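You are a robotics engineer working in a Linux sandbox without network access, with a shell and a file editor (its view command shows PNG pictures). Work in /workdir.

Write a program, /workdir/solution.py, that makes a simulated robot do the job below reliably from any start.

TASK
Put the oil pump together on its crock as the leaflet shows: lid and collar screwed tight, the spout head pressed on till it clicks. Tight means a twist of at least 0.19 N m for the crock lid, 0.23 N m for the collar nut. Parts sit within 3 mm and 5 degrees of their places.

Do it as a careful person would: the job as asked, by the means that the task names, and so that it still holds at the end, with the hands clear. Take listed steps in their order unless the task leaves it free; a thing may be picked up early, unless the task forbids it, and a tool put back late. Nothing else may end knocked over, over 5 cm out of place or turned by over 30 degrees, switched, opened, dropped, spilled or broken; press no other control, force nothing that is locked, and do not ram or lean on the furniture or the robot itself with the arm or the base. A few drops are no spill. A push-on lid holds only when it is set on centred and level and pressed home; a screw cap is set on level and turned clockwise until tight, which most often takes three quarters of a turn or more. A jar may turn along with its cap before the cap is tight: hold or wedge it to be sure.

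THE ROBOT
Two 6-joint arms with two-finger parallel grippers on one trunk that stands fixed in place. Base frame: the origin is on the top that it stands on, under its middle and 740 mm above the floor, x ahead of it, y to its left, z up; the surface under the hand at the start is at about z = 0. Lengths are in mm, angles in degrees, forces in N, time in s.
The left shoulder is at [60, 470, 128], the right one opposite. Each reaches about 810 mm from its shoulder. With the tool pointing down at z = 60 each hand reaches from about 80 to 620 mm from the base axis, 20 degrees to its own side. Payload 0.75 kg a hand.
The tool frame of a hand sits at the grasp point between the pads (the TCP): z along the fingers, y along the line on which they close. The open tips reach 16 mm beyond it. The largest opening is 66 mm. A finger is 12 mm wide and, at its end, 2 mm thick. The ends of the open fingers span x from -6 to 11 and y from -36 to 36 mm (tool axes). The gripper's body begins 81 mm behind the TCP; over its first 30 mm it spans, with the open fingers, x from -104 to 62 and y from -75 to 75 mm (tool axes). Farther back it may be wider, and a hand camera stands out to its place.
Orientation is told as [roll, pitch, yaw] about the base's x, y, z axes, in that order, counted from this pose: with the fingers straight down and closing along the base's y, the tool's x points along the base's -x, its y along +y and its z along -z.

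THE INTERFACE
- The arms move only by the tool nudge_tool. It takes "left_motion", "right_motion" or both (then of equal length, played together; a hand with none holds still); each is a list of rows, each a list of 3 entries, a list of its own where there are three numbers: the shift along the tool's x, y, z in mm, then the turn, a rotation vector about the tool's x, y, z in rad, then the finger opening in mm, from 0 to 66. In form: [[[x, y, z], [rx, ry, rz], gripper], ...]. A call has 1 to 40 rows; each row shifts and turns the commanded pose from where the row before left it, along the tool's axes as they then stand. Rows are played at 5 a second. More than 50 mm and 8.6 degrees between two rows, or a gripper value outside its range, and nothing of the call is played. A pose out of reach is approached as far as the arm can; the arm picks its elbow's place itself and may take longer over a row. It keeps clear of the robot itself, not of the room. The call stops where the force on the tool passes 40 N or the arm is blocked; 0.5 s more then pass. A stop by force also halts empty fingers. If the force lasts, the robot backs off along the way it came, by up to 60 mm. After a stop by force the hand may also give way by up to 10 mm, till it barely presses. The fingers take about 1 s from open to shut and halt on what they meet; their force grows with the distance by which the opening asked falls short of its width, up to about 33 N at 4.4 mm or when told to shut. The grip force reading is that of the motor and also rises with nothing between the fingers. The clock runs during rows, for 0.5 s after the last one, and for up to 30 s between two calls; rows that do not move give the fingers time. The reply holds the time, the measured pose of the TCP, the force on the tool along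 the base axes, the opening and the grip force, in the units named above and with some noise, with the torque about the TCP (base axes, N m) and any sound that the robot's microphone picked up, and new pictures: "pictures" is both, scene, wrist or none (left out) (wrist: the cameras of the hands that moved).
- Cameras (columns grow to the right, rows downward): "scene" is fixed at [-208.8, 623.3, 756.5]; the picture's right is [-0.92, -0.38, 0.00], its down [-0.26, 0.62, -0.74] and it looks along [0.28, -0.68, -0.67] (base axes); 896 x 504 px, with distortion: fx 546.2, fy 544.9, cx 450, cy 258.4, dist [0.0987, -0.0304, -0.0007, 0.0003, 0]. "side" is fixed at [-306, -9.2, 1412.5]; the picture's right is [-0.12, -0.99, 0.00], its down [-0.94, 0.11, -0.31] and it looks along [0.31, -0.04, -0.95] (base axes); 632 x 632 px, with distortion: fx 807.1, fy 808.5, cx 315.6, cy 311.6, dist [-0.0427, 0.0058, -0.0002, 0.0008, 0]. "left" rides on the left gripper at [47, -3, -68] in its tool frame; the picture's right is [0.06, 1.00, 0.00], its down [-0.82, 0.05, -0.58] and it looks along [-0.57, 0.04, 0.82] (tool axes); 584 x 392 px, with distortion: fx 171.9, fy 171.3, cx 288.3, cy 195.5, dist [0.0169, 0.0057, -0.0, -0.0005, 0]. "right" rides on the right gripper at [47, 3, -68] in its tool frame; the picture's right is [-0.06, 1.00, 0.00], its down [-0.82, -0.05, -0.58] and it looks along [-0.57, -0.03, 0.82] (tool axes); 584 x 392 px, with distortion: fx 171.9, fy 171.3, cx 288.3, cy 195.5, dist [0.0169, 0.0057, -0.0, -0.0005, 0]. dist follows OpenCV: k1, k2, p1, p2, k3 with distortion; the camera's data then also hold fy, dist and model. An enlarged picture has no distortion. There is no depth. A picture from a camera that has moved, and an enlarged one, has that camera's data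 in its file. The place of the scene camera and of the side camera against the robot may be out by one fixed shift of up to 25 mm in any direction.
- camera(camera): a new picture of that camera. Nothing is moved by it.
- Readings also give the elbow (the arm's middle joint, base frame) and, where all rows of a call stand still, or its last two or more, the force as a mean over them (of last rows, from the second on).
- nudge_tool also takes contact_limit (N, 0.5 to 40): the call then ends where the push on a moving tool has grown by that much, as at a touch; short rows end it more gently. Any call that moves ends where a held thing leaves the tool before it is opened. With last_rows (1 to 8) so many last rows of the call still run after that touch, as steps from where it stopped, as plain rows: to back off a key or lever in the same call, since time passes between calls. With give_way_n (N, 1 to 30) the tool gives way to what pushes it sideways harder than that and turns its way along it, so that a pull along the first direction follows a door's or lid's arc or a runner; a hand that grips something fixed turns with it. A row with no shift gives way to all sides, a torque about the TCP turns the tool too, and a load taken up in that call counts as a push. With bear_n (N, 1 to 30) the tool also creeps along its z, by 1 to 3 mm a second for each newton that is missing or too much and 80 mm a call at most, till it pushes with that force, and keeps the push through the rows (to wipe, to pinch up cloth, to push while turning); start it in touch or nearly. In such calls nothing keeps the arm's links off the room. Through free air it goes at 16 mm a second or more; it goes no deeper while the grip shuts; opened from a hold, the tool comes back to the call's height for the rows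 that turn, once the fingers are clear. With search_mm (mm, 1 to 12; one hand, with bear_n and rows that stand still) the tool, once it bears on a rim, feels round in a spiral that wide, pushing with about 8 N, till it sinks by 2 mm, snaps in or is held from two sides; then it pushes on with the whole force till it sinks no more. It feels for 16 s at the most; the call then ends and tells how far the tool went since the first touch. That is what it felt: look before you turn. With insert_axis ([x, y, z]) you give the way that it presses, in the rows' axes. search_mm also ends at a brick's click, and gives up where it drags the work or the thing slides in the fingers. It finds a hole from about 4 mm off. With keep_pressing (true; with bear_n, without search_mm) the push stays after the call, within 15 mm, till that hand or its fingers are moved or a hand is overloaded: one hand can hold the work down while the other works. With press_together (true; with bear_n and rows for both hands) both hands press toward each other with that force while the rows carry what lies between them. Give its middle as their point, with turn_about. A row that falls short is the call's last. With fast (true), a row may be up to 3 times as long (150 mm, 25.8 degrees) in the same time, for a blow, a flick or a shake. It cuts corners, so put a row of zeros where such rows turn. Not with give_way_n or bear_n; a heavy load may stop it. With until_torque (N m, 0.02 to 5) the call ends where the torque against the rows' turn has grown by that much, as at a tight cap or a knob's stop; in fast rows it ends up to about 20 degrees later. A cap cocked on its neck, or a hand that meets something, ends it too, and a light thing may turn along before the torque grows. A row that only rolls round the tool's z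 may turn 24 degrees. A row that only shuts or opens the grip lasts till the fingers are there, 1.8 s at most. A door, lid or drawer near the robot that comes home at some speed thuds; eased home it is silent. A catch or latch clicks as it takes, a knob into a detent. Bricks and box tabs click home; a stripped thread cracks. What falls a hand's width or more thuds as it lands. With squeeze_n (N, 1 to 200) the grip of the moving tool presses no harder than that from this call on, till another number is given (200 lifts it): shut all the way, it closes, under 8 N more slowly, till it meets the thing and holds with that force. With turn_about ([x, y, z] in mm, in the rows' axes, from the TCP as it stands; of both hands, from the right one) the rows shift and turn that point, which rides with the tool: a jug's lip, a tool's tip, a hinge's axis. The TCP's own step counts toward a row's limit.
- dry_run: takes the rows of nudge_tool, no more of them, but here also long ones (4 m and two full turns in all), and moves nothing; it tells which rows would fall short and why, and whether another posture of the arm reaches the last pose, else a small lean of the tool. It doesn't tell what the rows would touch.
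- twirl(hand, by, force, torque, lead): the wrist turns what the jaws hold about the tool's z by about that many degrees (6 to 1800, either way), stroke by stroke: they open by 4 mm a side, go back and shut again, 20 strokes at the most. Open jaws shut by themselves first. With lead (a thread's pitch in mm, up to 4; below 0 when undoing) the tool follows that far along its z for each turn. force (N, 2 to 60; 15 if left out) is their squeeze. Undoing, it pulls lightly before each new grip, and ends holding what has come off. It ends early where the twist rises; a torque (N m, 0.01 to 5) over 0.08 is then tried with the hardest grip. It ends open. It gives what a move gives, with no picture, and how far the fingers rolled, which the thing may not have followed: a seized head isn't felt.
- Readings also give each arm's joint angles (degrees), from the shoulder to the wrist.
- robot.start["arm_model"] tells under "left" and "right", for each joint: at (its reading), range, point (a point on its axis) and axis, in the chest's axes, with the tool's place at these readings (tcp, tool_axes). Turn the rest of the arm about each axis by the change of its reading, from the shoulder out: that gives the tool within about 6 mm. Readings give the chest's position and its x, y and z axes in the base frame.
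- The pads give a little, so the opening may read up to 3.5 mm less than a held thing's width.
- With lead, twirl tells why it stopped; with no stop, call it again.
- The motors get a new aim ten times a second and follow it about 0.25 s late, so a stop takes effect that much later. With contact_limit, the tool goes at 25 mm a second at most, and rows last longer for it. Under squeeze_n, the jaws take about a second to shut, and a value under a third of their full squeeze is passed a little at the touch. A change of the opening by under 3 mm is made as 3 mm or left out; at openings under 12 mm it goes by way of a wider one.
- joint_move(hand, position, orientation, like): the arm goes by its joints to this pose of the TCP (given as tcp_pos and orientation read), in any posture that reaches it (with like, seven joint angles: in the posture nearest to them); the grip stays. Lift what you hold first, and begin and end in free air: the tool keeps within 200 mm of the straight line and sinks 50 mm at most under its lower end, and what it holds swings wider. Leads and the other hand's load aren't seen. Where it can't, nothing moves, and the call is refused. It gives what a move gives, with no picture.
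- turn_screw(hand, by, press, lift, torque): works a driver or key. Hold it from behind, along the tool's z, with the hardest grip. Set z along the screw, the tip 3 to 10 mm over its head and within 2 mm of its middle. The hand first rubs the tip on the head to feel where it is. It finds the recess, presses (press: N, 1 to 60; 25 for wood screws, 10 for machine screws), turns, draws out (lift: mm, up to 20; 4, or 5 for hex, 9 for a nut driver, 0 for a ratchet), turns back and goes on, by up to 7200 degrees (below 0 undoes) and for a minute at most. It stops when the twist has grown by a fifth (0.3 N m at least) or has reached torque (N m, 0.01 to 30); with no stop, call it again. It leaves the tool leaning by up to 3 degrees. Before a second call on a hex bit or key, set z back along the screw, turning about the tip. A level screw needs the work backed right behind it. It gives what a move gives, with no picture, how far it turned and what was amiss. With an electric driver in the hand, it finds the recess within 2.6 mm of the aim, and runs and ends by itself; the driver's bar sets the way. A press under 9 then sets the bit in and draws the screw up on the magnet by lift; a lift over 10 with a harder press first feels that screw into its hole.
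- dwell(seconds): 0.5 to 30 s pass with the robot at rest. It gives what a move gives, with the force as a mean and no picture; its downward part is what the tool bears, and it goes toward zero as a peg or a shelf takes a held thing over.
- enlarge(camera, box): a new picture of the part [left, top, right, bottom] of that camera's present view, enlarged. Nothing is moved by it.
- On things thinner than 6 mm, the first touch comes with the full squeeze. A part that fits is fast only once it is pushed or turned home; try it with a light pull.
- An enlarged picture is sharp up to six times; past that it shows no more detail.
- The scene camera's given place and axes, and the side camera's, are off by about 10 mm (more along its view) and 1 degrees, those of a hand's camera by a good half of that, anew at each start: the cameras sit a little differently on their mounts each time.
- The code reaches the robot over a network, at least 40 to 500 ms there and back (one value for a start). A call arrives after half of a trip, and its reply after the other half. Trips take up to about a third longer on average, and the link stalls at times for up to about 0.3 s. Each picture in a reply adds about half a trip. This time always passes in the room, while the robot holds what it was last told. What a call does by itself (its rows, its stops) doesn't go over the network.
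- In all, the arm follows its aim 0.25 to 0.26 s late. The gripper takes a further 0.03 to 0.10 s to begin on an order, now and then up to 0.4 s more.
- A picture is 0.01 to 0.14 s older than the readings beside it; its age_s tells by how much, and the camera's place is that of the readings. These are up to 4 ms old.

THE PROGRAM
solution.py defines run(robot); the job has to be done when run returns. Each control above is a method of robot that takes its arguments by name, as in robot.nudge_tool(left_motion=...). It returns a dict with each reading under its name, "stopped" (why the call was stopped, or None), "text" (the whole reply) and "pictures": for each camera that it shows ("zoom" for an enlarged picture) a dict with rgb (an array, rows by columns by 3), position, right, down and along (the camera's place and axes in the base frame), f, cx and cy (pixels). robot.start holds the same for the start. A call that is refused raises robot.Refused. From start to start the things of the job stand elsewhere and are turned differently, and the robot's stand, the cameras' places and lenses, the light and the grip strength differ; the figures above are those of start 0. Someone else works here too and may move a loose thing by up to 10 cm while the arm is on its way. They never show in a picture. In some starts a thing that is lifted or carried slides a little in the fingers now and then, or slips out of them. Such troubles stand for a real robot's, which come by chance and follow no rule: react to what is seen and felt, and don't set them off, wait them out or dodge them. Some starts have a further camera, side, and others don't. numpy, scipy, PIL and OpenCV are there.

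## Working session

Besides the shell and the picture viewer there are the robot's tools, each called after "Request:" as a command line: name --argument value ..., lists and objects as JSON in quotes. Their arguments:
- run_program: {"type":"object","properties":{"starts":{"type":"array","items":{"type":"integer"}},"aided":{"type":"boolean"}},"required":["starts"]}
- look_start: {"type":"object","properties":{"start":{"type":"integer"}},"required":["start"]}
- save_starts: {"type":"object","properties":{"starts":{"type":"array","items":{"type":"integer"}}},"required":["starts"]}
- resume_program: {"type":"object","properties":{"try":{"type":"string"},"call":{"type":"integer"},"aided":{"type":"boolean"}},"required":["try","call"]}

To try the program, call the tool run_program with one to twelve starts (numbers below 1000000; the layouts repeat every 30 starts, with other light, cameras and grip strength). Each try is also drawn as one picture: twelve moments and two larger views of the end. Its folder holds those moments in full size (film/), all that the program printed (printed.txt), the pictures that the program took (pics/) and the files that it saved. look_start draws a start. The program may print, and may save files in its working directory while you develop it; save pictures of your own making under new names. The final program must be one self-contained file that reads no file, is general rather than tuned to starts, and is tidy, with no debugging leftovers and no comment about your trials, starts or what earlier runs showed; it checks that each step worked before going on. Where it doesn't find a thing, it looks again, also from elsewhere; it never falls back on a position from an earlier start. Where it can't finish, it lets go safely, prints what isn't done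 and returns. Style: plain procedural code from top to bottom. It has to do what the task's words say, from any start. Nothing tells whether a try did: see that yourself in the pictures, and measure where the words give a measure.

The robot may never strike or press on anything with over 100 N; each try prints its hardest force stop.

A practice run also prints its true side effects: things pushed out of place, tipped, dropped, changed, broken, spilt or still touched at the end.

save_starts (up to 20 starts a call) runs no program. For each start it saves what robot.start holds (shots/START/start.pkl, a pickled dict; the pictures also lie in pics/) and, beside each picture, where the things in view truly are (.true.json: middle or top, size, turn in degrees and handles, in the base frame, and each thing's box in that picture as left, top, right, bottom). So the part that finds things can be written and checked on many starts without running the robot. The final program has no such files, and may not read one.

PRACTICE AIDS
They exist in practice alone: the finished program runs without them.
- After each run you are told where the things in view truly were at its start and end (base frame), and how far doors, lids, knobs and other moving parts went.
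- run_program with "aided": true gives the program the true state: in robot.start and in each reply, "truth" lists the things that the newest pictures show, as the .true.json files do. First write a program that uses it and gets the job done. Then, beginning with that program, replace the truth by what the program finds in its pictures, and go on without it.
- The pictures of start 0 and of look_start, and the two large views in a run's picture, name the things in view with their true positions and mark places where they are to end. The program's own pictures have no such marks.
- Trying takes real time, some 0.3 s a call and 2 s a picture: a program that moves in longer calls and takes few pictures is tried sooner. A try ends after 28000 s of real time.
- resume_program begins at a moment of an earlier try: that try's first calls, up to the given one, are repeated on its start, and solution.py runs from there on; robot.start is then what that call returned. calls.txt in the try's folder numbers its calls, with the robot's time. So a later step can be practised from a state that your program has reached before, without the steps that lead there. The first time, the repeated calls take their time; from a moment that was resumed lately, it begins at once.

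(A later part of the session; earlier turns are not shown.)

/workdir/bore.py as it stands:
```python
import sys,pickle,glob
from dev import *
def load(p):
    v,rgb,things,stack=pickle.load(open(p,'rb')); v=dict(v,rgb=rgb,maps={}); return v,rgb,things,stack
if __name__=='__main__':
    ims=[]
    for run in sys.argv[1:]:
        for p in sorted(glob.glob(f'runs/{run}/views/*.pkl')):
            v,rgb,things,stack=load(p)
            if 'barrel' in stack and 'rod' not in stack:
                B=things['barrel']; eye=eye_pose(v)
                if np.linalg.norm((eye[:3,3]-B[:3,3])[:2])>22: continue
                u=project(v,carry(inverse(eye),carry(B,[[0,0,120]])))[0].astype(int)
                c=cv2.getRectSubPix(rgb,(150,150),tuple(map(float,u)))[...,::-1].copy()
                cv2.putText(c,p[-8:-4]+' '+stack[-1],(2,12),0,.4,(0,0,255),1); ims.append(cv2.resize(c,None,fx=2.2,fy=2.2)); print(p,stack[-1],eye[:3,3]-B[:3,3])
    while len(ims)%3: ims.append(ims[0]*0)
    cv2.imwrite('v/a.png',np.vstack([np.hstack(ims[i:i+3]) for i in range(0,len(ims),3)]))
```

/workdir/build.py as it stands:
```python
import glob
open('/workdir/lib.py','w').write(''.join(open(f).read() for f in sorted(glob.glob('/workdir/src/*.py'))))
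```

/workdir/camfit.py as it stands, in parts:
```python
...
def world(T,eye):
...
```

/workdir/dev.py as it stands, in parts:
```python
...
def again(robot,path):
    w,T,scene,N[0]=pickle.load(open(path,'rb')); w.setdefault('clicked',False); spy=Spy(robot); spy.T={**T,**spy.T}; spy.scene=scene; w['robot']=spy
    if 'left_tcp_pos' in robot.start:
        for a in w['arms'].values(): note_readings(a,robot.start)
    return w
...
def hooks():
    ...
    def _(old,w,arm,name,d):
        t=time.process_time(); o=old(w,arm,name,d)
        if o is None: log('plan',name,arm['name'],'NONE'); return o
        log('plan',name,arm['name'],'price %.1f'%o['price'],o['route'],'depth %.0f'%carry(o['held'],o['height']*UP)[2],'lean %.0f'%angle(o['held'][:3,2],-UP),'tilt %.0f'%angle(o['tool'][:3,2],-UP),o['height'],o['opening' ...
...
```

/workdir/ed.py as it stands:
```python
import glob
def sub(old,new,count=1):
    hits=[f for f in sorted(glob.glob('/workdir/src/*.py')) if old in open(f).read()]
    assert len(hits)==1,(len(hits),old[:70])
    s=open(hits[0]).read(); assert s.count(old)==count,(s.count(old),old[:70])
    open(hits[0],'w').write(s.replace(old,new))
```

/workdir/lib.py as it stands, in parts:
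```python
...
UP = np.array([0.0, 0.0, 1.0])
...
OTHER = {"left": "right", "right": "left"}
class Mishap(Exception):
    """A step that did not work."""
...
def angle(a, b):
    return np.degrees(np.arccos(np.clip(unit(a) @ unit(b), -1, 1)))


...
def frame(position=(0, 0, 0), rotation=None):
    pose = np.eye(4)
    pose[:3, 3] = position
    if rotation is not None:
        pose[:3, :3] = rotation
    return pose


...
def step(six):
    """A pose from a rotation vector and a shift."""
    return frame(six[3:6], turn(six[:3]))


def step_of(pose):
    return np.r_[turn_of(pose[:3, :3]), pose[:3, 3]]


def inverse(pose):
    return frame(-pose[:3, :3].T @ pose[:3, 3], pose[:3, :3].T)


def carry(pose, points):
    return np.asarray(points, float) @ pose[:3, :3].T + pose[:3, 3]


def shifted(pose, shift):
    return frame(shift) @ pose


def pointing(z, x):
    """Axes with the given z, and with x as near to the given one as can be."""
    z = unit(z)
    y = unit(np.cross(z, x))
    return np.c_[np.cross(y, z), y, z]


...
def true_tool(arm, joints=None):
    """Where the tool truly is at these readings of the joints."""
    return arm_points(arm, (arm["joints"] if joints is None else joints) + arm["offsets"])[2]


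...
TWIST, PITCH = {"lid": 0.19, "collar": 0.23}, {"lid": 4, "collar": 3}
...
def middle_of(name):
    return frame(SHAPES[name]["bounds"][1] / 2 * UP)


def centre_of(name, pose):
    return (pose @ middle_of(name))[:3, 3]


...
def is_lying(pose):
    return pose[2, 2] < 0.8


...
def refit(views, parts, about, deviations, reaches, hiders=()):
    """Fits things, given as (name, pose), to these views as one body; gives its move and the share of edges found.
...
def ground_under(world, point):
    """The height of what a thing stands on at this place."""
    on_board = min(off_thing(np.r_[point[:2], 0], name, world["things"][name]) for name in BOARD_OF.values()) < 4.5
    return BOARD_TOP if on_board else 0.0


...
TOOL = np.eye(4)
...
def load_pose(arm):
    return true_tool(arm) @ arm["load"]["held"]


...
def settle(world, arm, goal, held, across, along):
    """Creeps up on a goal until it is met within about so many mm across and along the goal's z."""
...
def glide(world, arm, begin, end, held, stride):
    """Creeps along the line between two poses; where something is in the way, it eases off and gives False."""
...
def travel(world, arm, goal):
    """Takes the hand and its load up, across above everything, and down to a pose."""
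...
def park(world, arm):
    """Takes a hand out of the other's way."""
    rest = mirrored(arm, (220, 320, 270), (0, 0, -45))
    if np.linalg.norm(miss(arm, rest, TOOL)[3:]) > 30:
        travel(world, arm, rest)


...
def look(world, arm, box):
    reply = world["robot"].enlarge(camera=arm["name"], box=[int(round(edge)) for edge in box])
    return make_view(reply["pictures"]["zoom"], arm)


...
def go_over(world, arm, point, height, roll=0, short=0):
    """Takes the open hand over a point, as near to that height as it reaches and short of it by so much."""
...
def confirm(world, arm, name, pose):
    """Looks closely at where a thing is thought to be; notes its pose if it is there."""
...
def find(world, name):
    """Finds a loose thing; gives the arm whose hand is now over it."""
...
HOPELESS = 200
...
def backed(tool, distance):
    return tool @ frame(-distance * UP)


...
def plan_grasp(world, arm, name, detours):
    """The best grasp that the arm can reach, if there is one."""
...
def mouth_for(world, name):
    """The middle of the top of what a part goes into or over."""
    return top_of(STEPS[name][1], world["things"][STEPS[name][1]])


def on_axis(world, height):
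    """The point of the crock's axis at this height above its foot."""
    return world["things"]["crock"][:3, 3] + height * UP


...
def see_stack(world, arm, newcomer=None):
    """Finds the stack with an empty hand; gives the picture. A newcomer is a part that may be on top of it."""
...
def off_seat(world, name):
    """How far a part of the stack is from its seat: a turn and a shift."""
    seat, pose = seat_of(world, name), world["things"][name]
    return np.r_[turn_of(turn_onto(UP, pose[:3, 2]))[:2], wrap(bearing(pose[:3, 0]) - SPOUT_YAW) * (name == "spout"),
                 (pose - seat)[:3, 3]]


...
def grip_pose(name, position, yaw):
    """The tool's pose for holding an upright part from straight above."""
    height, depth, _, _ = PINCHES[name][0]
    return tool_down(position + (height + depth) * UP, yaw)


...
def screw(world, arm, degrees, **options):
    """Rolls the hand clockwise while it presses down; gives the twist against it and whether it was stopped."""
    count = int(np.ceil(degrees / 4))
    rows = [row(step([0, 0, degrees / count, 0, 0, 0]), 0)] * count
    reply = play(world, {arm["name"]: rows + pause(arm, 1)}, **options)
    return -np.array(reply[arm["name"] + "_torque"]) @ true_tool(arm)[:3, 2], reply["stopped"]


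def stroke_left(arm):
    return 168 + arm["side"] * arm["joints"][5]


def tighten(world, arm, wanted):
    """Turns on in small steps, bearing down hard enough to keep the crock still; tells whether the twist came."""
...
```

```bash
cd /workdir && for r in 034_start4 034_start13 034_start17; do echo "== $r"; grep -E "screw|yaws|=====|grip 0" runs/$r/trace.txt | grep -v "=====.*\(barrel\|ball\|spring\|rod\|spout\)" | awk '/screw/{printf "%s", substr($0,1,120); next} {print}' | cut -c1-200; done
```

```text
== 034_start4
[34] ===== lid
[54]   grip 0 -> 51.4 27.1
[110]   grip 0 -> 52.1 27.0
[111]   screw 156.0 did 155.6 twist 0.08 [186.2 -20.1 138.4] F [-4.3 13.9  1. ] Tq [-0.37, -0.11, 0.08][112]      yaws crock -90.0 lid 129.0 collar 173.0 [187.0, -20.0]
[113]   screw 156.0 did 155.8 twist 0.09 [186.2 -19.8 136.4] F [ 1.  -3.7 17.9] Tq [0.43, 0.09, 0.09][114]      yaws crock -90.0 lid -28.0 collar 173.0 [187.0, -20.0]
[124]   grip 0 -> 52.3 26.7
[125]   screw 156.0 did 155.1 twist 0.10 [186.4 -20.4 134.6] F [ 1.6 -8.2 15.2] Tq [0.41, 0.3, 0.1][126]      yaws crock -90.0 lid 178.0 collar 173.0 [187.0, -20.0]
[127]   screw 156.0 did 156.4 twist 0.08 [186.1 -19.7 133.3] F [-1.4  2.3  6. ] Tq [-0.11, 0.04, 0.08][128]      yaws crock -90.0 lid 22.0 collar 173.0 [187.0, -20.0]
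[136]   grip 0 -> 53.0 26.8
[137]   screw 156.0 did 79.9 twist -0.23 [186.7 -20.1 132.1] F [-2.4 11.4 -5.1] Tq [-0.22, 0.07, -0.23][138]      yaws crock -90.0 lid -57.0 collar 173.0 [187.0, -20.0]
[139]   screw 4.0 did 0.8 twist 0.26 [186.8 -19.8 132.1] F [ 1.3 -7.4 16.7] Tq [1.31, 0.34, 0.26][140]      yaws crock -90.0 lid -58.0 collar 173.0 [187.0, -20.0]
[141]   screw 1.7 did 1.9 twist 0.30 [186.7 -19.8 132.2] F [ 0.1 -5.6 18.9] Tq [1.39, 0.17, 0.3][142]      yaws crock -90.0 lid -60.0 collar 173.0 [187.0, -20.0]
[143]   screw 1.5 did 1.1 twist 0.38 [186.7 -19.8 132.3] F [ 1.6 -5.5 19.2] Tq [1.37, 0.46, 0.38][144]      yaws crock -90.0 lid -61.0 collar 173.0 [187.0, -20.0]
[145]   screw 1.5 did 1.3 twist 0.36 [186.7 -19.8 132.3] F [-0.6  2.8 16.4] Tq [1.18, 0.22, 0.36][146]      yaws crock -90.0 lid -62.0 collar 173.0 [187.0, -20.0]
[147]   screw 1.5 did 1.6 twist 0.33 [186.7 -19.8 132.3] F [ 0.2 -3.1 22.4] Tq [1.5, 0.25, 0.33][148]      yaws crock -90.0 lid -64.0 collar 173.0 [187.0, -20.0]
[149]   screw 1.5 did 1.3 twist 0.39 [186.7 -19.8 132.3] F [-0.9 -1.3 21.1] Tq [1.38, 0.24, 0.39][150]      yaws crock -90.0 lid -65.0 collar 173.0 [187.0, -20.0]
[175]   grip 0 -> 38.9 20.9
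[243]   grip 0 -> 16.8 10.8
[300]   grip 0 -> 22.6 18.1
[353]   grip 0 -> 10.6 26.7
[391] ===== collar
[414]   grip 0 -> 50.2 26.6
[482]   grip 0 -> 50.2 26.6
[483]   screw 156.0 did 155.6 twist 0.03 [186.4 -20.1 160. ] F [-0.5  3.3 10. ] Tq [0.0, 0.05, 0.03][484]      yaws crock -90.0 lid -65.0 collar -98.0 [187.0, -20.0]
[485]   screw 156.0 did 156.0 twist 0.05 [186.2 -19.9 156.7] F [-1.3  1.1 14.1] Tq [0.32, 0.1, 0.05][486]      yaws crock -90.0 lid -65.0 collar 107.0 [187.0, -21.0]
[498]   grip 0 -> 49.4 26.9
[499]   screw 156.0 did 155.4 twist 0.06 [185.8 -19.9 157.1] F [-1.3  7.4  2.9] Tq [-0.15, 0.18, 0.05][500]      yaws crock -90.0 lid -65.0 collar -52.0 [187.0, -21.0]
[501]   screw 156.0 did 155.7 twist 0.10 [186.1 -20.  154.1] F [1.  0.4 9.5] Tq [0.12, 0.37, 0.09][502]      yaws crock -90.0 lid -65.0 collar 150.0 [187.0, -21.0]
[510]   grip 0 -> 49.9 27.1
[511]   screw 156.0 did 155.3 twist 0.10 [186.7 -20.9 152.1] F [ 2.3 -8.  14.4] Tq [0.16, 0.44, 0.09][512]      yaws crock -90.0 lid -65.0 collar 2.0 [187.0, -21.0]
[522]   grip 0 -> 49.4 27.0
[523]   screw 156.0 did 133.4 twist -0.19 [185.9 -20.2 154.2] F [-1.2  7.5 -0.7] Tq [-0.46, 0.01, -0.19][524]      yaws crock -90.0 lid -66.0 collar -126.0 [187.0, -21.0]
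[525]   screw 4.0 did 1.5 twist 0.18 [186.1 -20.2 154. ] F [ 0.2 -5.5 15.1] Tq [0.48, 0.1, 0.18][526]      yaws crock -90.0 lid -66.0 collar -127.0 [187.0, -21.0]
[527]   screw 2.6 did 2.3 twist 0.31 [186.2 -20.3 153.8] F [ 0.6 -3.6 17.7] Tq [0.43, 0.27, 0.3][528]      yaws crock -90.0 lid -66.0 collar -128.0 [187.0, -21.0]
[529]   screw 1.5 did 1.1 twist 0.30 [186.3 -20.4 153.7] F [ 0.  -2.4 18.5] Tq [0.4, 0.07, 0.3][530]      yaws crock -91.0 lid -66.0 collar -129.0 [187.0, -21.0]
[531]   screw 1.5 did 1.5 twist 0.39 [186.5 -20.5 153.6] F [ 0.5 -4.1 19.3] Tq [0.48, 0.05, 0.39][532]      yaws crock -91.0 lid -66.0 collar -130.0 [187.0, -21.0]
[553]   grip 0 -> 42.0 27.2
== 034_start13
[34] ===== lid
[54]   grip 0 -> 52.2 27.6
[106]   grip 0 -> 52.8 27.8
[107]   screw 156.0 did 155.6 twist 0.05 [195.  -14.8 138.3] F [-1.6  9.7 10.9] Tq [0.13, 0.27, 0.04][108]      yaws crock -90.0 lid 162.0 collar -64.0 [187.0, -20.0]
[109]   screw 156.0 did 156.0 twist 0.04 [196.2 -16.  135.8] F [-1.5  4.5  8.7] Tq [0.26, 0.05, 0.04][110]      yaws crock -91.0 lid 5.0 collar -64.0 [187.0, -20.0]
[123]   grip 0 -> 51.5 27.6
[124]   screw 156.0 did 155.4 twist 0.05 [196.  -16.3 134.4] F [-0.9  8.5 12. ] Tq [0.09, 0.32, 0.04][125]      yaws crock -91.0 lid -147.0 collar -64.0 [187.0, -20.0]
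[126]   screw 156.0 did 156.0 twist 0.11 [195.3 -15.7 132.4] F [-1.7  7.2  4.5] Tq [-0.48, 0.26, 0.1][127]      yaws crock -91.0 lid 57.0 collar -64.0 [188.0, -21.0]
[141]   grip 0 -> 52.6 28.0
[142]   screw 156.0 did 99.0 twist -0.23 [194.7 -15.8 133.5] F [-1.9  7.1  0.5] Tq [-0.37, -0.12, -0.23][143]      yaws crock -91.0 lid -38.0 collar -64.0 [188.0, -21.0]
[144]   screw 4.0 did 1.3 twist 0.16 [195.1 -15.8 133. ] F [ 1.8 -3.3 16. ] Tq [0.66, 0.08, 0.16][145]      yaws crock -91.0 lid -39.0 collar -64.0 [188.0, -21.0]
[146]   screw 2.7 did 2.2 twist 0.23 [195.3 -15.6 132.9] F [-0.7  1.8 16.2] Tq [0.54, 0.1, 0.23][147]      yaws crock -91.0 lid -41.0 collar -64.0 [188.0, -21.0]
[148]   screw 1.7 did 2.4 twist 0.14 [195.3 -15.7 132. ] F [ 0.1  1.2 20.2] Tq [0.68, 0.06, 0.15][149]      yaws crock -91.0 lid -42.0 collar -64.0 [188.0, -21.0]
[150]   screw 2.9 did 2.0 twist 0.25 [195.3 -15.7 131.9] F [-0.1  2.8 18.9] Tq [0.75, 0.01, 0.26][151]      yaws crock -91.0 lid -44.0 collar -64.0 [188.0, -21.0]
[152]   screw 1.5 did 1.3 twist 0.29 [195.3 -15.7 131.9] F [ 0.4  2.3 20.5] Tq [0.84, 0.06, 0.3][153]      yaws crock -91.0 lid -45.0 collar -64.0 [188.0, -21.0]
[154]   screw 1.5 did 1.6 twist 0.33 [195.3 -15.7 131.9] F [ 0.4  2.5 20.3] Tq [0.93, 0.06, 0.34][155]      yaws crock -91.0 lid -47.0 collar -64.0 [188.0, -21.0]
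[156]   screw 1.5 did 1.3 twist 0.33 [195.3 -15.7 131.8] F [-4.5 14.8 14.7] Tq [0.3, -0.25, 0.35][157]      yaws crock -91.0 lid -48.0 collar -64.0 [188.0, -21.0]
[158]   screw 1.5 did 1.6 twist 0.28 [195.4 -15.6 131.7] F [-0.9  1.4 24.5] Tq [1.54, -0.19, 0.32][159]      yaws crock -91.0 lid -50.0 collar -64.0 [188.0, -21.0]
[160]   screw 1.5 did 1.5 twist 0.38 [195.3 -15.7 131.7] F [-4.9 17.2 14. ] Tq [0.39, -0.27, 0.4][161]      yaws crock -91.0 lid -51.0 collar -64.0 [188.0, -21.0]
[186]   grip 0 -> 36.3 22.2
[248]   grip 0 -> 16.7 10.1
[293]   grip 0 -> 22.6 17.7
[356]   grip 0 -> 10.6 25.3
[394] ===== collar
[414]   grip 0 -> 49.6 28.0
[486]   grip 0 -> 48.6 27.9
[487]   screw 156.0 did 155.3 twist 0.10 [195.8 -16.7 161.4] F [-2.6  9.4  1.4] Tq [-0.44, 0.15, 0.09][488]      yaws crock -91.0 lid -51.0 collar -87.0 [188.0, -21.0]
[489]   screw 156.0 did 156.2 twist 0.03 [195.5 -16.5 158.7] F [ 2.5 -6.2 16.8] Tq [0.4, 0.1, 0.03][490]      yaws crock -91.0 lid -51.0 collar 117.0 [188.0, -21.0]
[502]   grip 0 -> 50.2 27.6
[503]   screw 156.0 did 155.7 twist 0.03 [195.9 -17.2 157.2] F [-0.4  1.7 13.1] Tq [0.08, 0.04, 0.03][504]      yaws crock -91.0 lid -51.0 collar -38.0 [188.0, -21.0]
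[505]   screw 156.0 did 155.9 twist 0.09 [195.3 -16.5 154.4] F [ 1.4 -1.6 16.6] Tq [0.33, 0.11, 0.09][506]      yaws crock -91.0 lid -51.0 collar 166.0 [188.0, -21.0]
[517]   grip 0 -> 49.2 28.1
[518]   screw 156.0 did 155.7 twist 0.12 [195.5 -17.  153.3] F [-1.7 12.1  7.3] Tq [-0.1, 0.19, 0.11][519]      yaws crock -91.0 lid -51.0 collar 6.0 [188.0, -22.0]
[532]   grip 0 -> 48.8 27.7
[533]   screw 156.0 did 127.2 twist -0.26 [196.2 -17.5 156.1] F [0.  2.5 0.3] Tq [-0.33, -0.24, -0.26][534]      yaws crock -92.0 lid -52.0 collar -119.0 [188.0, -22.0]
[535]   screw 4.0 did 0.6 twist 0.19 [196.5 -17.6 155.9] F [ 1.7 -5.6 15.4] Tq [0.7, -0.07, 0.21][536]      yaws crock -92.0 lid -52.0 collar -119.0 [188.0, -22.0]
[537]   screw 2.6 did 1.8 twist 0.29 [196.6 -17.7 155.7] F [-0.3 -1.2 19.1] Tq [0.62, 0.12, 0.3][538]      yaws crock -92.0 lid -52.0 collar -121.0 [188.0, -22.0]
[539]   screw 1.5 did 1.2 twist 0.32 [196.7 -17.8 155.6] F [ 0.3 -1.2 19.5] Tq [0.59, -0.03, 0.34][540]      yaws crock -92.0 lid -53.0 collar -122.0 [188.0, -22.0]
[541]   screw 1.5 did 1.9 twist 0.30 [196.7 -17.8 155.7] F [-1.1  2.6 16.8] Tq [0.58, -0.09, 0.32][542]      yaws crock -92.0 lid -54.0 collar -124.0 [188.0, -22.0]
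[543]   screw 1.5 did 1.0 twist 0.35 [196.7 -17.8 155.7] F [-1.2  3.4 19.9] Tq [0.49, 0.17, 0.35][544]      yaws crock -92.0 lid -55.0 collar -125.0 [188.0, -22.0]
[545]   screw 1.5 did 1.6 twist 0.37 [196.8 -17.9 155.6] F [-0.1  1.2 21.7] Tq [0.48, 0.17, 0.37][546]      yaws crock -92.0 lid -56.0 collar -126.0 [188.0, -22.0]
[547]   screw 1.5 did 1.1 twist 0.42 [196.8 -17.9 155.5] F [-1.7  4.9 19.1] Tq [0.44, 0.16, 0.42][548]      yaws crock -92.0 lid -57.0 collar -127.0 [188.0, -22.0]
[570]   grip 0 -> 42.4 27.9
== 034_start17
[34] ===== lid
[56]   grip 0 -> 52.3 32.8
[104]   grip 0 -> 51.4 32.7
[105]   screw 156.0 did 155.6 twist 0.07 [189.6 -20.1 136.5] F [-0.3  1.5 10.2] Tq [0.23, 0.39, 0.07][106]      yaws crock -90.0 lid -55.0 collar 59.0 [187.0, -20.0]
[107]   screw 156.0 did 155.9 twist 0.07 [189.8 -20.3 134.6] F [-2.6  7.6  6. ] Tq [-0.15, -0.05, 0.07][108]      yaws crock -90.0 lid 148.0 collar 59.0 [187.0, -20.0]
[119]   grip 0 -> 52.0 33.0
[120]   screw 156.0 did 155.1 twist 0.09 [189.7 -19.6 132.9] F [ 0.2 -0.1 14.1] Tq [0.25, 0.37, 0.09][121]      yaws crock -90.0 lid 2.0 collar 59.0 [187.0, -20.0]
[122]   screw 156.0 did 156.0 twist 0.06 [190.  -21.  130.9] F [ 2.3 -9.1 17.1] Tq [0.49, 0.11, 0.06][123]      yaws crock -90.0 lid -154.0 collar 59.0 [187.0, -20.0]
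[133]   grip 0 -> 53.0 33.0
[134]   screw 156.0 did 85.9 twist -0.24 [189.4 -20.4 131.4] F [-2.7 11.2 -1.1] Tq [-0.4, -0.14, -0.24][135]      yaws crock -90.0 lid 119.0 collar 59.0 [187.0, -20.0]
[136]   screw 4.0 did 1.8 twist 0.22 [189.5 -20.3 131.1] F [ 1.3 -6.7 15.3] Tq [0.72, 0.05, 0.23][137]      yaws crock -90.0 lid 118.0 collar 59.0 [187.0, -20.0]
[138]   screw 2.1 did 1.5 twist 0.28 [189.6 -20.3 130.9] F [ 0.7 -4.  18. ] Tq [0.74, 0.29, 0.28][139]      yaws crock -90.0 lid 116.0 collar 59.0 [187.0, -20.0]
[140]   screw 1.5 did 1.6 twist 0.30 [189.5 -20.3 131. ] F [-1.6  5.6 15.4] Tq [0.85, 0.15, 0.31][141]      yaws crock -90.0 lid 115.0 collar 59.0 [187.0, -20.0]
[142]   screw 1.5 did 1.3 twist 0.28 [189.5 -20.2 131. ] F [ 0.6 -3.1 22.7] Tq [1.6, 0.29, 0.29][143]      yaws crock -90.0 lid 113.0 collar 59.0 [187.0, -20.0]
[144]   screw 1.5 did 1.2 twist 0.31 [189.5 -20.3 131. ] F [-0.8 -2.2 22.1] Tq [1.44, 0.28, 0.32][145]      yaws crock -90.0 lid 112.0 collar 59.0 [187.0, -20.0]
[146]   screw 1.5 did 1.7 twist 0.36 [189.5 -20.3 131. ] F [ 0.3 -2.3 20.2] Tq [1.26, 0.23, 0.37][147]      yaws crock -91.0 lid 110.0 collar 59.0 [187.0, -21.0]
[148]   screw 1.5 did 1.3 twist 0.32 [189.6 -20.3 131. ] F [-0.3 -1.5 20.4] Tq [1.26, 0.23, 0.33][149]      yaws crock -91.0 lid 109.0 collar 59.0 [187.0, -21.0]
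[150]   screw 156.0 did 11.2 twist -0.09 [189.2 -20.3 130.9] F [-2.9  8.9  0.7] Tq [-0.19, -0.07, -0.09][151]      yaws crock -91.0 lid 99.0 collar 59.0 [187.0, -21.0]
[152]   screw 4.0 did 0.3 twist 0.56 [189.1 -20.  131.2] F [ 0.1 -6.3 17.3] Tq [1.48, -0.01, 0.58][153]      yaws crock -91.0 lid 99.0 collar 59.0 [187.0, -21.0]
[178]   grip 0 -> 38.0 19.1
[239]   grip 0 -> 16.6 9.7
[287]   grip 0 -> 22.2 18.9
[342]   grip 0 -> 10.7 23.6
[382] ===== collar
[404]   grip 0 -> 48.8 32.8
[466]   grip 0 -> 49.1 32.5
[467]   screw 156.0 did 155.6 twist 0.10 [189.4 -19.9 158.5] F [ 0.1 -2.3 14.1] Tq [0.25, 0.22, 0.1][468]      yaws crock -91.0 lid 99.0 collar 153.0 [187.0, -21.0]
[469]   screw 156.0 did 155.9 twist 0.04 [189.9 -21.  155.6] F [-1.3  2.4 10.2] Tq [0.25, 0.0, 0.04][470]      yaws crock -91.0 lid 99.0 collar -2.0 [187.0, -21.0]
[480]   grip 0 -> 50.1 33.0
[481]   screw 156.0 did 155.3 twist 0.07 [189.6 -20.2 155.9] F [ 0.   0.  10.2] Tq [-0.08, 0.04, 0.07][482]      yaws crock -91.0 lid 99.0 collar -157.0 [187.0, -21.0]
[483]   screw 156.0 did 155.9 twist 0.07 [190.6 -22.  152.1] F [  2.7 -12.1  16.1] Tq [0.44, -0.04, 0.08][484]      yaws crock -91.0 lid 99.0 collar 55.0 [187.0, -21.0]
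[497]   grip 0 -> 50.1 33.2
[498]   screw 156.0 did 155.6 twist 0.06 [189.1 -20.1 153.5] F [-2.7  9.7  4.7] Tq [0.03, -0.1, 0.06][499]      yaws crock -91.0 lid 98.0 collar -101.0 [187.0, -21.0]
[500]   screw 156.0 did 154.6 twist -0.14 [190.2 -20.8 150.6] F [-1.3  5.  -0.5] Tq [-0.34, -0.12, -0.14][501]      yaws crock -91.0 lid 98.0 collar 104.0 [187.0, -21.0]
[502]   screw 4.0 did 2.2 twist 0.19 [190.3 -21.4 150.1] F [ 1.  -5.5 16.2] Tq [0.41, -0.01, 0.2][503]      yaws crock -91.0 lid 98.0 collar 103.0 [187.0, -21.0]
[504]   screw 2.4 did 3.9 twist -0.13 [191.3 -23.  148.1] F [ 2.7 -8.5 15.9] Tq [0.35, 0.14, -0.13][505]      yaws crock -91.0 lid 98.0 collar 103.0 [187.0, -21.0]
[506]   screw 4.0 did 3.1 twist 0.10 [191.7 -24.  147.1] F [ 0.5 -3.7 12. ] Tq [0.28, -0.01, 0.11][507]      yaws crock -91.0 lid 98.0 collar 103.0 [187.0, -21.0]
[508]   screw 3.7 did 2.7 twist 0.25 [191.9 -24.6 146.4] F [ 1.4 -9.8 19.6] Tq [0.37, 0.08, 0.25][509]      yaws crock -91.0 lid 98.0 collar 103.0 [187.0, -21.0]
[510]   screw 1.7 did 1.3 twist 0.29 [191.8 -24.6 146.3] F [-0.4  1.  15.9] Tq [-0.02, -0.3, 0.31][511]      yaws crock -91.0 lid 98.0 collar 103.0 [187.0, -21.0]
[512]   screw 1.5 did 1.3 twist 0.34 [191.9 -24.7 146.2] F [-2.1  2.4 17.7] Tq [0.26, -0.33, 0.37][513]      yaws crock -91.0 lid 98.0 collar 103.0 [187.0, -21.0]
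[514]   screw 1.5 did 1.2 twist 0.42 [191.9 -24.7 146.2] F [ 1.5 -6.3 24.2] Tq [0.49, -0.21, 0.45][515]      yaws crock -91.0 lid 98.0 collar 102.0 [187.0, -21.0]
[539]   grip 0 -> 42.2 32.9
```

```bash
cd /workdir && ls runs/034_start17 | head -30; for r in runs/034_start*; do echo "== $r"; sed -n '/===== collar/,/===== spout/p' $r/trace.txt | grep -E "truth collar|yaws" | awk '/truth/{printf " T(%s)", $8; next} {printf " %s/%s", $8,$6}'; echo; sed -n '/===== collar/,/===== spout/p' $r/trace.txt | grep -E "screw" | awk '{printf " %s:%s", $5,$7}'; echo; done
```

```text
calls.txt
film
film.png
pics
plays.pkl
printed.txt
s
solution.py
trace.txt
views
w_ball_222.pkl
w_barrel_158.pkl
w_collar_382.pkl
w_lid_34.pkl
w_rod_325.pkl
w_spout_520.pkl
w_spring_266.pkl
== runs/034_start13
 T(67.0) -87.0/-51.0 117.0/-51.0 -38.0/-51.0 166.0/-51.0 6.0/-51.0 -119.0/-52.0 -119.0/-52.0 -121.0/-52.0 -122.0/-53.0 -124.0/-54.0 -125.0/-55.0 -126.0/-56.0 -127.0/-57.0 T(-128.0) T(-128.0)
 155.3:0.10 156.2:0.03 155.7:0.03 155.9:0.09 155.7:0.12 127.2:-0.26 0.6:0.19 1.8:0.29 1.2:0.32 1.9:0.30 1.0:0.35 1.6:0.37 1.1:0.42
== runs/034_start14
 T(90.0) -56.0/45.0 153.0/45.0 3.0/45.0 -146.0/40.0 58.0/40.0 -86.0/40.0 -98.0/40.0 -99.0/40.0 -100.0/40.0 -101.0/40.0 -102.0/39.0 T(-103.0) T(-103.0)
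 155.9:0.03 155.2:0.09 155.5:0.07 155.4:0.07 156.3:0.04 155.6:0.03 16.6:-0.07 1.8:0.17 2.2:0.24 1.3:0.33 1.1:0.37
== runs/034_start15
 T(177.0) 22.0/-91.0 -133.0/-91.0 67.0/-91.0 -88.0/-91.0 117.0/-91.0 -8.0/-91.0 -8.0/-92.0 -8.0/-92.0 -8.0/-92.0 -8.0/-92.0 -10.0/-92.0 -11.0/-92.0 T(-11.0) T(-11.0)
 155.8:0.04 155.8:0.09 155.4:0.06 155.5:0.10 156.1:0.07 125.6:-0.24 1.1:0.21 3.0:0.11 4.3:-0.09 3.1:0.11 2.3:0.33 1.1:0.43
== runs/034_start17
 T(-57.0) 153.0/99.0 -2.0/99.0 -157.0/99.0 55.0/99.0 -101.0/98.0 104.0/98.0 103.0/98.0 103.0/98.0 103.0/98.0 103.0/98.0 103.0/98.0 103.0/98.0 102.0/98.0 T(102.0) T(102.0)
 155.6:0.10 155.9:0.04 155.3:0.07 155.9:0.07 155.6:0.06 154.6:-0.14 2.2:0.19 3.9:-0.13 3.1:0.10 2.7:0.25 1.3:0.29 1.3:0.34 1.2:0.42
== runs/034_start19
 T(64.0) -88.0/165.0 116.0/165.0 -39.0/165.0 165.0/165.0 5.0/163.0 -139.0/162.0 -139.0/162.0 -140.0/162.0 T(-140.0) T(-140.0)
 155.6:0.06 156.2:0.09 155.6:0.05 156.1:0.01 155.7:0.04 142.8:-0.26 0.2:0.35 1.0:0.39
== runs/034_start35


== runs/034_start36
 T(-65.0) T(175.0) 19.0/52.0 -139.0/52.0 66.0/52.0 -91.0/51.0 115.0/51.0 -7.0/51.0 -7.0/51.0 -9.0/51.0 -10.0/51.0 -10.0/51.0 -11.0/51.0 -11.0/51.0 -13.0/50.0 T(-13.0) T(-13.0)
 155.6:0.06 156.3:0.08 155.2:0.08 156.4:0.05 155.6:0.05 126.3:-0.16 2.1:0.02 3.3:0.16 2.9:0.24 1.5:0.17 2.4:0.24 1.3:0.28 1.3:0.36
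== runs/034_start4
 T(57.0) -98.0/-65.0 107.0/-65.0 -52.0/-65.0 150.0/-65.0 2.0/-65.0 -126.0/-66.0 -127.0/-66.0 -128.0/-66.0 -129.0/-66.0 -130.0/-66.0 T(-130.0) T(-130.0)
 155.6:0.03 156.0:0.05 155.4:0.06 155.7:0.10 155.3:0.10 133.4:-0.19 1.5:0.18 2.3:0.31 1.1:0.30 1.5:0.39
== runs/034_start5


== runs/034_start6
 T(39.0) -116.0/45.0 88.0/44.0 -66.0/44.0 138.0/44.0 -21.0/44.0 -163.0/44.0 -163.0/44.0 -164.0/44.0 T(-164.0) T(-164.0)
 155.5:0.08 156.0:0.07 155.0:0.09 155.9:0.07 155.6:0.09 139.6:-0.29 0.1:0.36 1.2:0.44
```

```bash
cd /workdir && cat > e4.py <<'EOF'
from ed import sub
# 1: spring in the fingers
sub('''    """Finds how the held part sits in the fingers, in which it may have slid or swung."""
    name, tool = arm["load"]["name"], true_tool(arm, view["joints"])
    shape, deviations = ("held ball", [0.01] * 3 + [2, 0.1, 2]) if name == "ball" else (name, [1, 4, 2, 2, 0.5, 2])
    fits = []
    for swing, slide in [(0, 0)] + [(swing, slide) for swing in (-20, -10, 0, 10, 20) for slide in (0, 7) if swing or slide]:
        pose = tool @ frame(8 * UP) @ step([0, swing, 0, 0, 0, slide - 8]) @ arm["load"]["held"]
        change, support = refit([view], [(shape, pose)], tool, deviations, [6, 4, 3, 2, 1, 0.5])
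        fits.append((support - 0.05 * bool(fits), change @ pose))
        if fits[0][0] > 0.6:
            break
    arm["load"]["held"] = inverse(tool) @ max(fits, key=lambda fit: fit[0])[1]
''','''    """Finds how the held part sits in the fingers, in which it may have slid or swung.

    The spring's coil shows its distance poorly, so its axis is taken to pass where it was pinched."""
    load, tool = arm["load"], true_tool(arm, view["joints"])
    shape, held, about, deviations = load["name"], load["held"], TOOL, [1, 4, 2, 2, 0.5, 2]
    if shape == "ball":
        shape, deviations = "held ball", [0.01] * 3 + [2, 0.1, 2]
    elif shape == "spring":
        held, deviations = load["grasped"], [1, 4, 0.01, 0.01, 0.5, 2]
        about = frame(carry(held, load["height"] * UP), pointing(held[:3, 2], np.cross([0, 1, 0], held[:3, 2])))
    fits = []
    for swing, slide in [(0, 0)] + [(swing, slide) for swing in (-20, -10, 0, 10, 20) for slide in (0, 7) if swing or slide]:
        pose = tool @ frame(8 * UP) @ step([0, swing, 0, 0, 0, slide - 8]) @ held
        change, support = refit([view], [(shape, pose)], tool @ about, deviations, [6, 4, 3, 2, 1, 0.5])
        fits.append((support - 0.05 * bool(fits), change @ pose))
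        if fits[0][0] > 0.6:
            break
    load["held"] = inverse(tool) @ max(fits, key=lambda fit: fit[0])[1]
''')
sub('''    arm["load"] = {"name": name, "held": held, "width": plan["width"], "opening": plan["opening"], "home": pose}
''','''    arm["load"] = dict(plan, name=name, held=held, grasped=held, home=pose)
''')
# 2: depth before letting go
sub('''# The parts in the leaflet's order: the height at which each ends up, what it goes into or over, and how far it must
# have gone past the top of that before it is let go.
STEPS = {"lid": (94, "crock", 3.5), "barrel": (28, "lid", 8), "ball": (31, "barrel", -9), "spring": (52, "barrel", 7),
         "rod": (104, "barrel", 7), "collar": (131, "rod", 56), "spout": (185, "rod", 5)}''',
'''# The parts in the leaflet's order: the height at which each ends up, what it goes into or over, and how far it must
# have gone past the top of that before it is let go, if the fingers can follow so far.
STEPS = {"lid": (94, "crock", 3.5), "barrel": (28, "lid", 25), "ball": (31, "barrel", 25), "spring": (52, "barrel", 25),
         "rod": (104, "barrel", 25), "collar": (131, "rod", 56), "spout": (185, "rod", 2.5)}''')
sub('''        if mouth_for(world, name)[2] - load_pose(arm)[2, 3] > STEPS[name][2]:
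''','''        if load_pose(arm)[2, 3] < max(mouth_for(world, name)[2] - STEPS[name][2], lowest[2, 3] + 4):
''')
# 3: lying spring
sub("height = ground_under(world, near) + radius + 5","height = ground_under(world, near) + radius + 3")
sub('''    things, arm["grip"] = world["things"], plan["opening"]
    travel(world, arm, backed(plan["tool"], 55))
    if not confirm(world, arm, name, things[name]):
        raise Mishap(f"the {name} is no longer where it was")
    pose = things[name] @ plan["end"]
    tool = pose @ inverse(plan["held"])
    if np.linalg.norm(step_of(inverse(plan["tool"]) @ tool)) > 12:
        raise Mishap(f"the {name} has moved")
    settle(world, arm, backed(tool, 40), TOOL, 3, 6)
    if not (glide(world, arm, backed(tool, 40), backed(tool, 8), TOOL, 6) and glide(world, arm, backed(tool, 8), tool, TOOL, 3)):
        raise Mishap(f"something is in the way of the fingers at the {name}")
''','''    things, arm["grip"] = world["things"], plan["opening"]
    world["tried"].append((plan["tool"], 4))
    travel(world, arm, backed(plan["tool"], 55))
    pose = check_place(world, arm, name) @ plan["end"]
    tool = pose @ inverse(plan["held"])
    settle(world, arm, backed(tool, 40), TOOL, 3, 6)
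    if not (glide(world, arm, backed(tool, 40), backed(tool, 8), TOOL, 6) and glide(world, arm, backed(tool, 8), tool, TOOL, 3)):
        world["tried"].append((plan["tool"], 20))
        world["stack seen by"] = None
        raise Mishap(f"something is in the way of the fingers at the {name}")
''')
sub('''def take(world, arm, name, plan):''','''def check_place(world, arm, name):
    """Takes a last look at a part before it is grasped; gives its pose.

    Seen at a slant, a lying spring shows its ends poorly, so only its shift sideways is taken from this look."""
    things = world["things"]
    before = things[name]
    if not confirm(world, arm, name, before):
        raise Mishap(f"the {name} is no longer where it was")
    shift, axis = centre_of(name, things[name]) - centre_of(name, before), before[:3, 2]
    if name == "spring" and is_lying(before) and np.linalg.norm(shift) < 15 and angle(axis, things[name][:3, 2]) < 20:
        things[name] = shifted(before, (shift - axis * (shift @ axis)) * [1, 1, 0])
    if np.linalg.norm(step_of(inverse(before @ middle_of(name)) @ things[name] @ middle_of(name))) > 12:
        raise Mishap(f"the {name} has moved")
    return things[name]


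def take(world, arm, name, plan):''')
# 4: planner
sub("    return (10 * lacking ** 2 + HOPELESS * (lacking > 1)).sum(0)","    return (10 * lacking ** 2 + 60 * lacking ** 8 + HOPELESS * (lacking > 1)).sum(0)")
sub('''            price += 4 * sum(np.linalg.norm(step_of(inverse(tool) @ tools[k])) < 25 for tool in world["tried"])
''','''            price += sum(doubt for tool, doubt in world["tried"] if np.linalg.norm(step_of(inverse(tool) @ tools[k])) < 25)
''')
sub('''    """The best grasp that the arm can reach, if there is one."""''','''    """The best grasp that the arm can reach; its price is hopeless if there is none."""''')
sub('''                world["tried"].append(option["tool"])
                return option
    return None
''','''                return option
    return {"price": HOPELESS}
''')
sub('''        arm = find(world, name)
        plan = plan_grasp(world, arm, name, detours)
        if plan is None:
            park(world, arm)
            arm = world["arms"][OTHER[arm["name"]]]
            plan = plan_grasp(world, arm, name, detours)
        if plan is None:
            raise Mishap(f"there is no room to grasp the {name}")
        take(world, arm, name, plan)
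''','''        arm, plan = choose_grasp(world, name, detours)
        take(world, arm, name, plan)
''')
sub('''def fetch(world, name):''','''def choose_grasp(world, name, detours):
    """Finds a part; gives the arm and the grasp for it. The other arm steps in if it has a much easier grasp."""
    arm = find(world, name)
    plan, other = plan_grasp(world, arm, name, detours), world["arms"][OTHER[arm["name"]]]
    if plan["price"] > 35:
        park(world, arm)
        if plan_grasp(world, other, name, detours)["price"] < plan["price"] - 15:
            see_stack(world, other)
            go_over(world, other, centre_of(name, world["things"][name]), 210)
            confirm(world, other, name, world["things"][name])
            arm, plan = other, plan_grasp(world, other, name, detours)
    if plan["price"] >= HOPELESS:
        raise Mishap(f"there is no room to grasp the {name}")
    return arm, plan


def fetch(world, name):''')
# 7: tightness
sub('''    twists = [0.0]
    while len(twists) < 16 and stroke_left(arm) > 3:
        twists.append(screw(world, arm, np.clip((wanted - twists[-1]) / 0.07, 1.5, 4), bear_n=16)[0])
        if twists[-1] >= wanted:
            return True
        if len(twists) > 5 and twists[-1] < twists[-5] + 0.03:
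            break
    return False
''','''    twists = [0.0]
    while len(twists) < 16 and stroke_left(arm) > 3:
        twists.append(screw(world, arm, np.clip((wanted - twists[-1]) / 0.07, 1, 4), bear_n=16)[0])
        if np.mean(twists[-2:]) >= wanted:
            return True
        if len(twists) > 7 and np.mean(twists[-2:]) < np.mean(twists[-7:-5]) + 0.02:
            break
    return False
''')
sub('''    over, drags, clear = off_seat(world, name)[5], [0.06], 30
''','''    over, drags, clear = off_seat(world, name)[5], [0.06], 30
    floor = grip_pose(name, on_axis(world, STEPS[name][0] - 7), 0)[2, 3]
''')
sub('''            if not stopped:
                drags.append(twist)
            elif true_tool(arm)[2, 3] > tool[2, 3] - 7:
                tight = tighten(world, arm, np.clip(np.median(drags), 0.03, 0.12) + max(TWIST.values()) + 0.07)
''','''            if stopped:
                wanted = np.clip(np.median(drags), 0.03, 0.12) + TWIST[name] + 0.08
                tight = tighten(world, arm, wanted) and true_tool(arm)[2, 3] > floor
            else:
                drags.append(twist)
''')
EOF
python e4.py && python build.py && cat t16.py t22.py && sed -i "s/if o is None: log('plan'/if 'tool' not in o: log('plan'/" dev.py && sed -i "s/w.setdefault('clicked',False);/w.setdefault('clicked',False); w['tried']=[t if isinstance(t,tuple) else (t,4) for t in w['tried']];/" dev.py
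```

```text
from bore import *
lib.can_reach=lambda *a:True
for f in sys.argv[1:]:
    w,T,scene,n=pickle.load(open('runs/'+f+'.pkl','rb')); name=f.split('_')[-2]; w['tried']=[]; w.setdefault('clicked',False)
    arm=arm_for(w,name,w['last seen'][name])
    for k in range(3):
        t=time.time(); o=plan_grasp(w,arm,name,0)
        if o is None: print(f,'NONE'); break
        cam=(inverse(o['held'])@camera_on_tool(arm))[:3,3]
        print(f,arm['name'],'price %.1f'%o['price'],o['route'],'lean %.0f'%angle(o['held'][:3,2],-UP),'tilt %.0f'%angle(o['tool'][:3,2],-UP),'h',o['height'],'cam r %.0f z %.0f'%(np.hypot(*cam[:2]),cam[2]),reading_for(arm,o['tool']),'%.1fs'%(time.time()-t))
from bore import *
lib.can_reach=lambda *a:True
v,rgb,things,stack=load('runs/034_start5/views/0360.pkl')
w,T,scene,n=pickle.load(open('runs/034_start5/w_spring_347.pkl','rb')); w['tried']=[]
w['things']['spring']=frame([160,58.3,0])
for h in SIDE:
    arm=w['arms'][h]; o=plan_grasp(w,arm,'spring',0)
    print(h,o and (o['price'],o['route'],o['height'],o['opening'],o['tool'][:3,3],o['tool'][:3,0],angle(o['tool'][:3,2],-UP)))
    for back in (0,25,55):
        t=backed(o['tool'],back)
        print('  ',back,{k:(round(off_thing(carry(t,BODY),k,p).min(),1),round(off_thing(carry(t,finger_points(o['opening'])),k,p).min(),1)) for k,p in w['things'].items() if k in('crock','lid','barrel','collar','leaflet')},off_robot(carry(t,BODY),12).min())
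```

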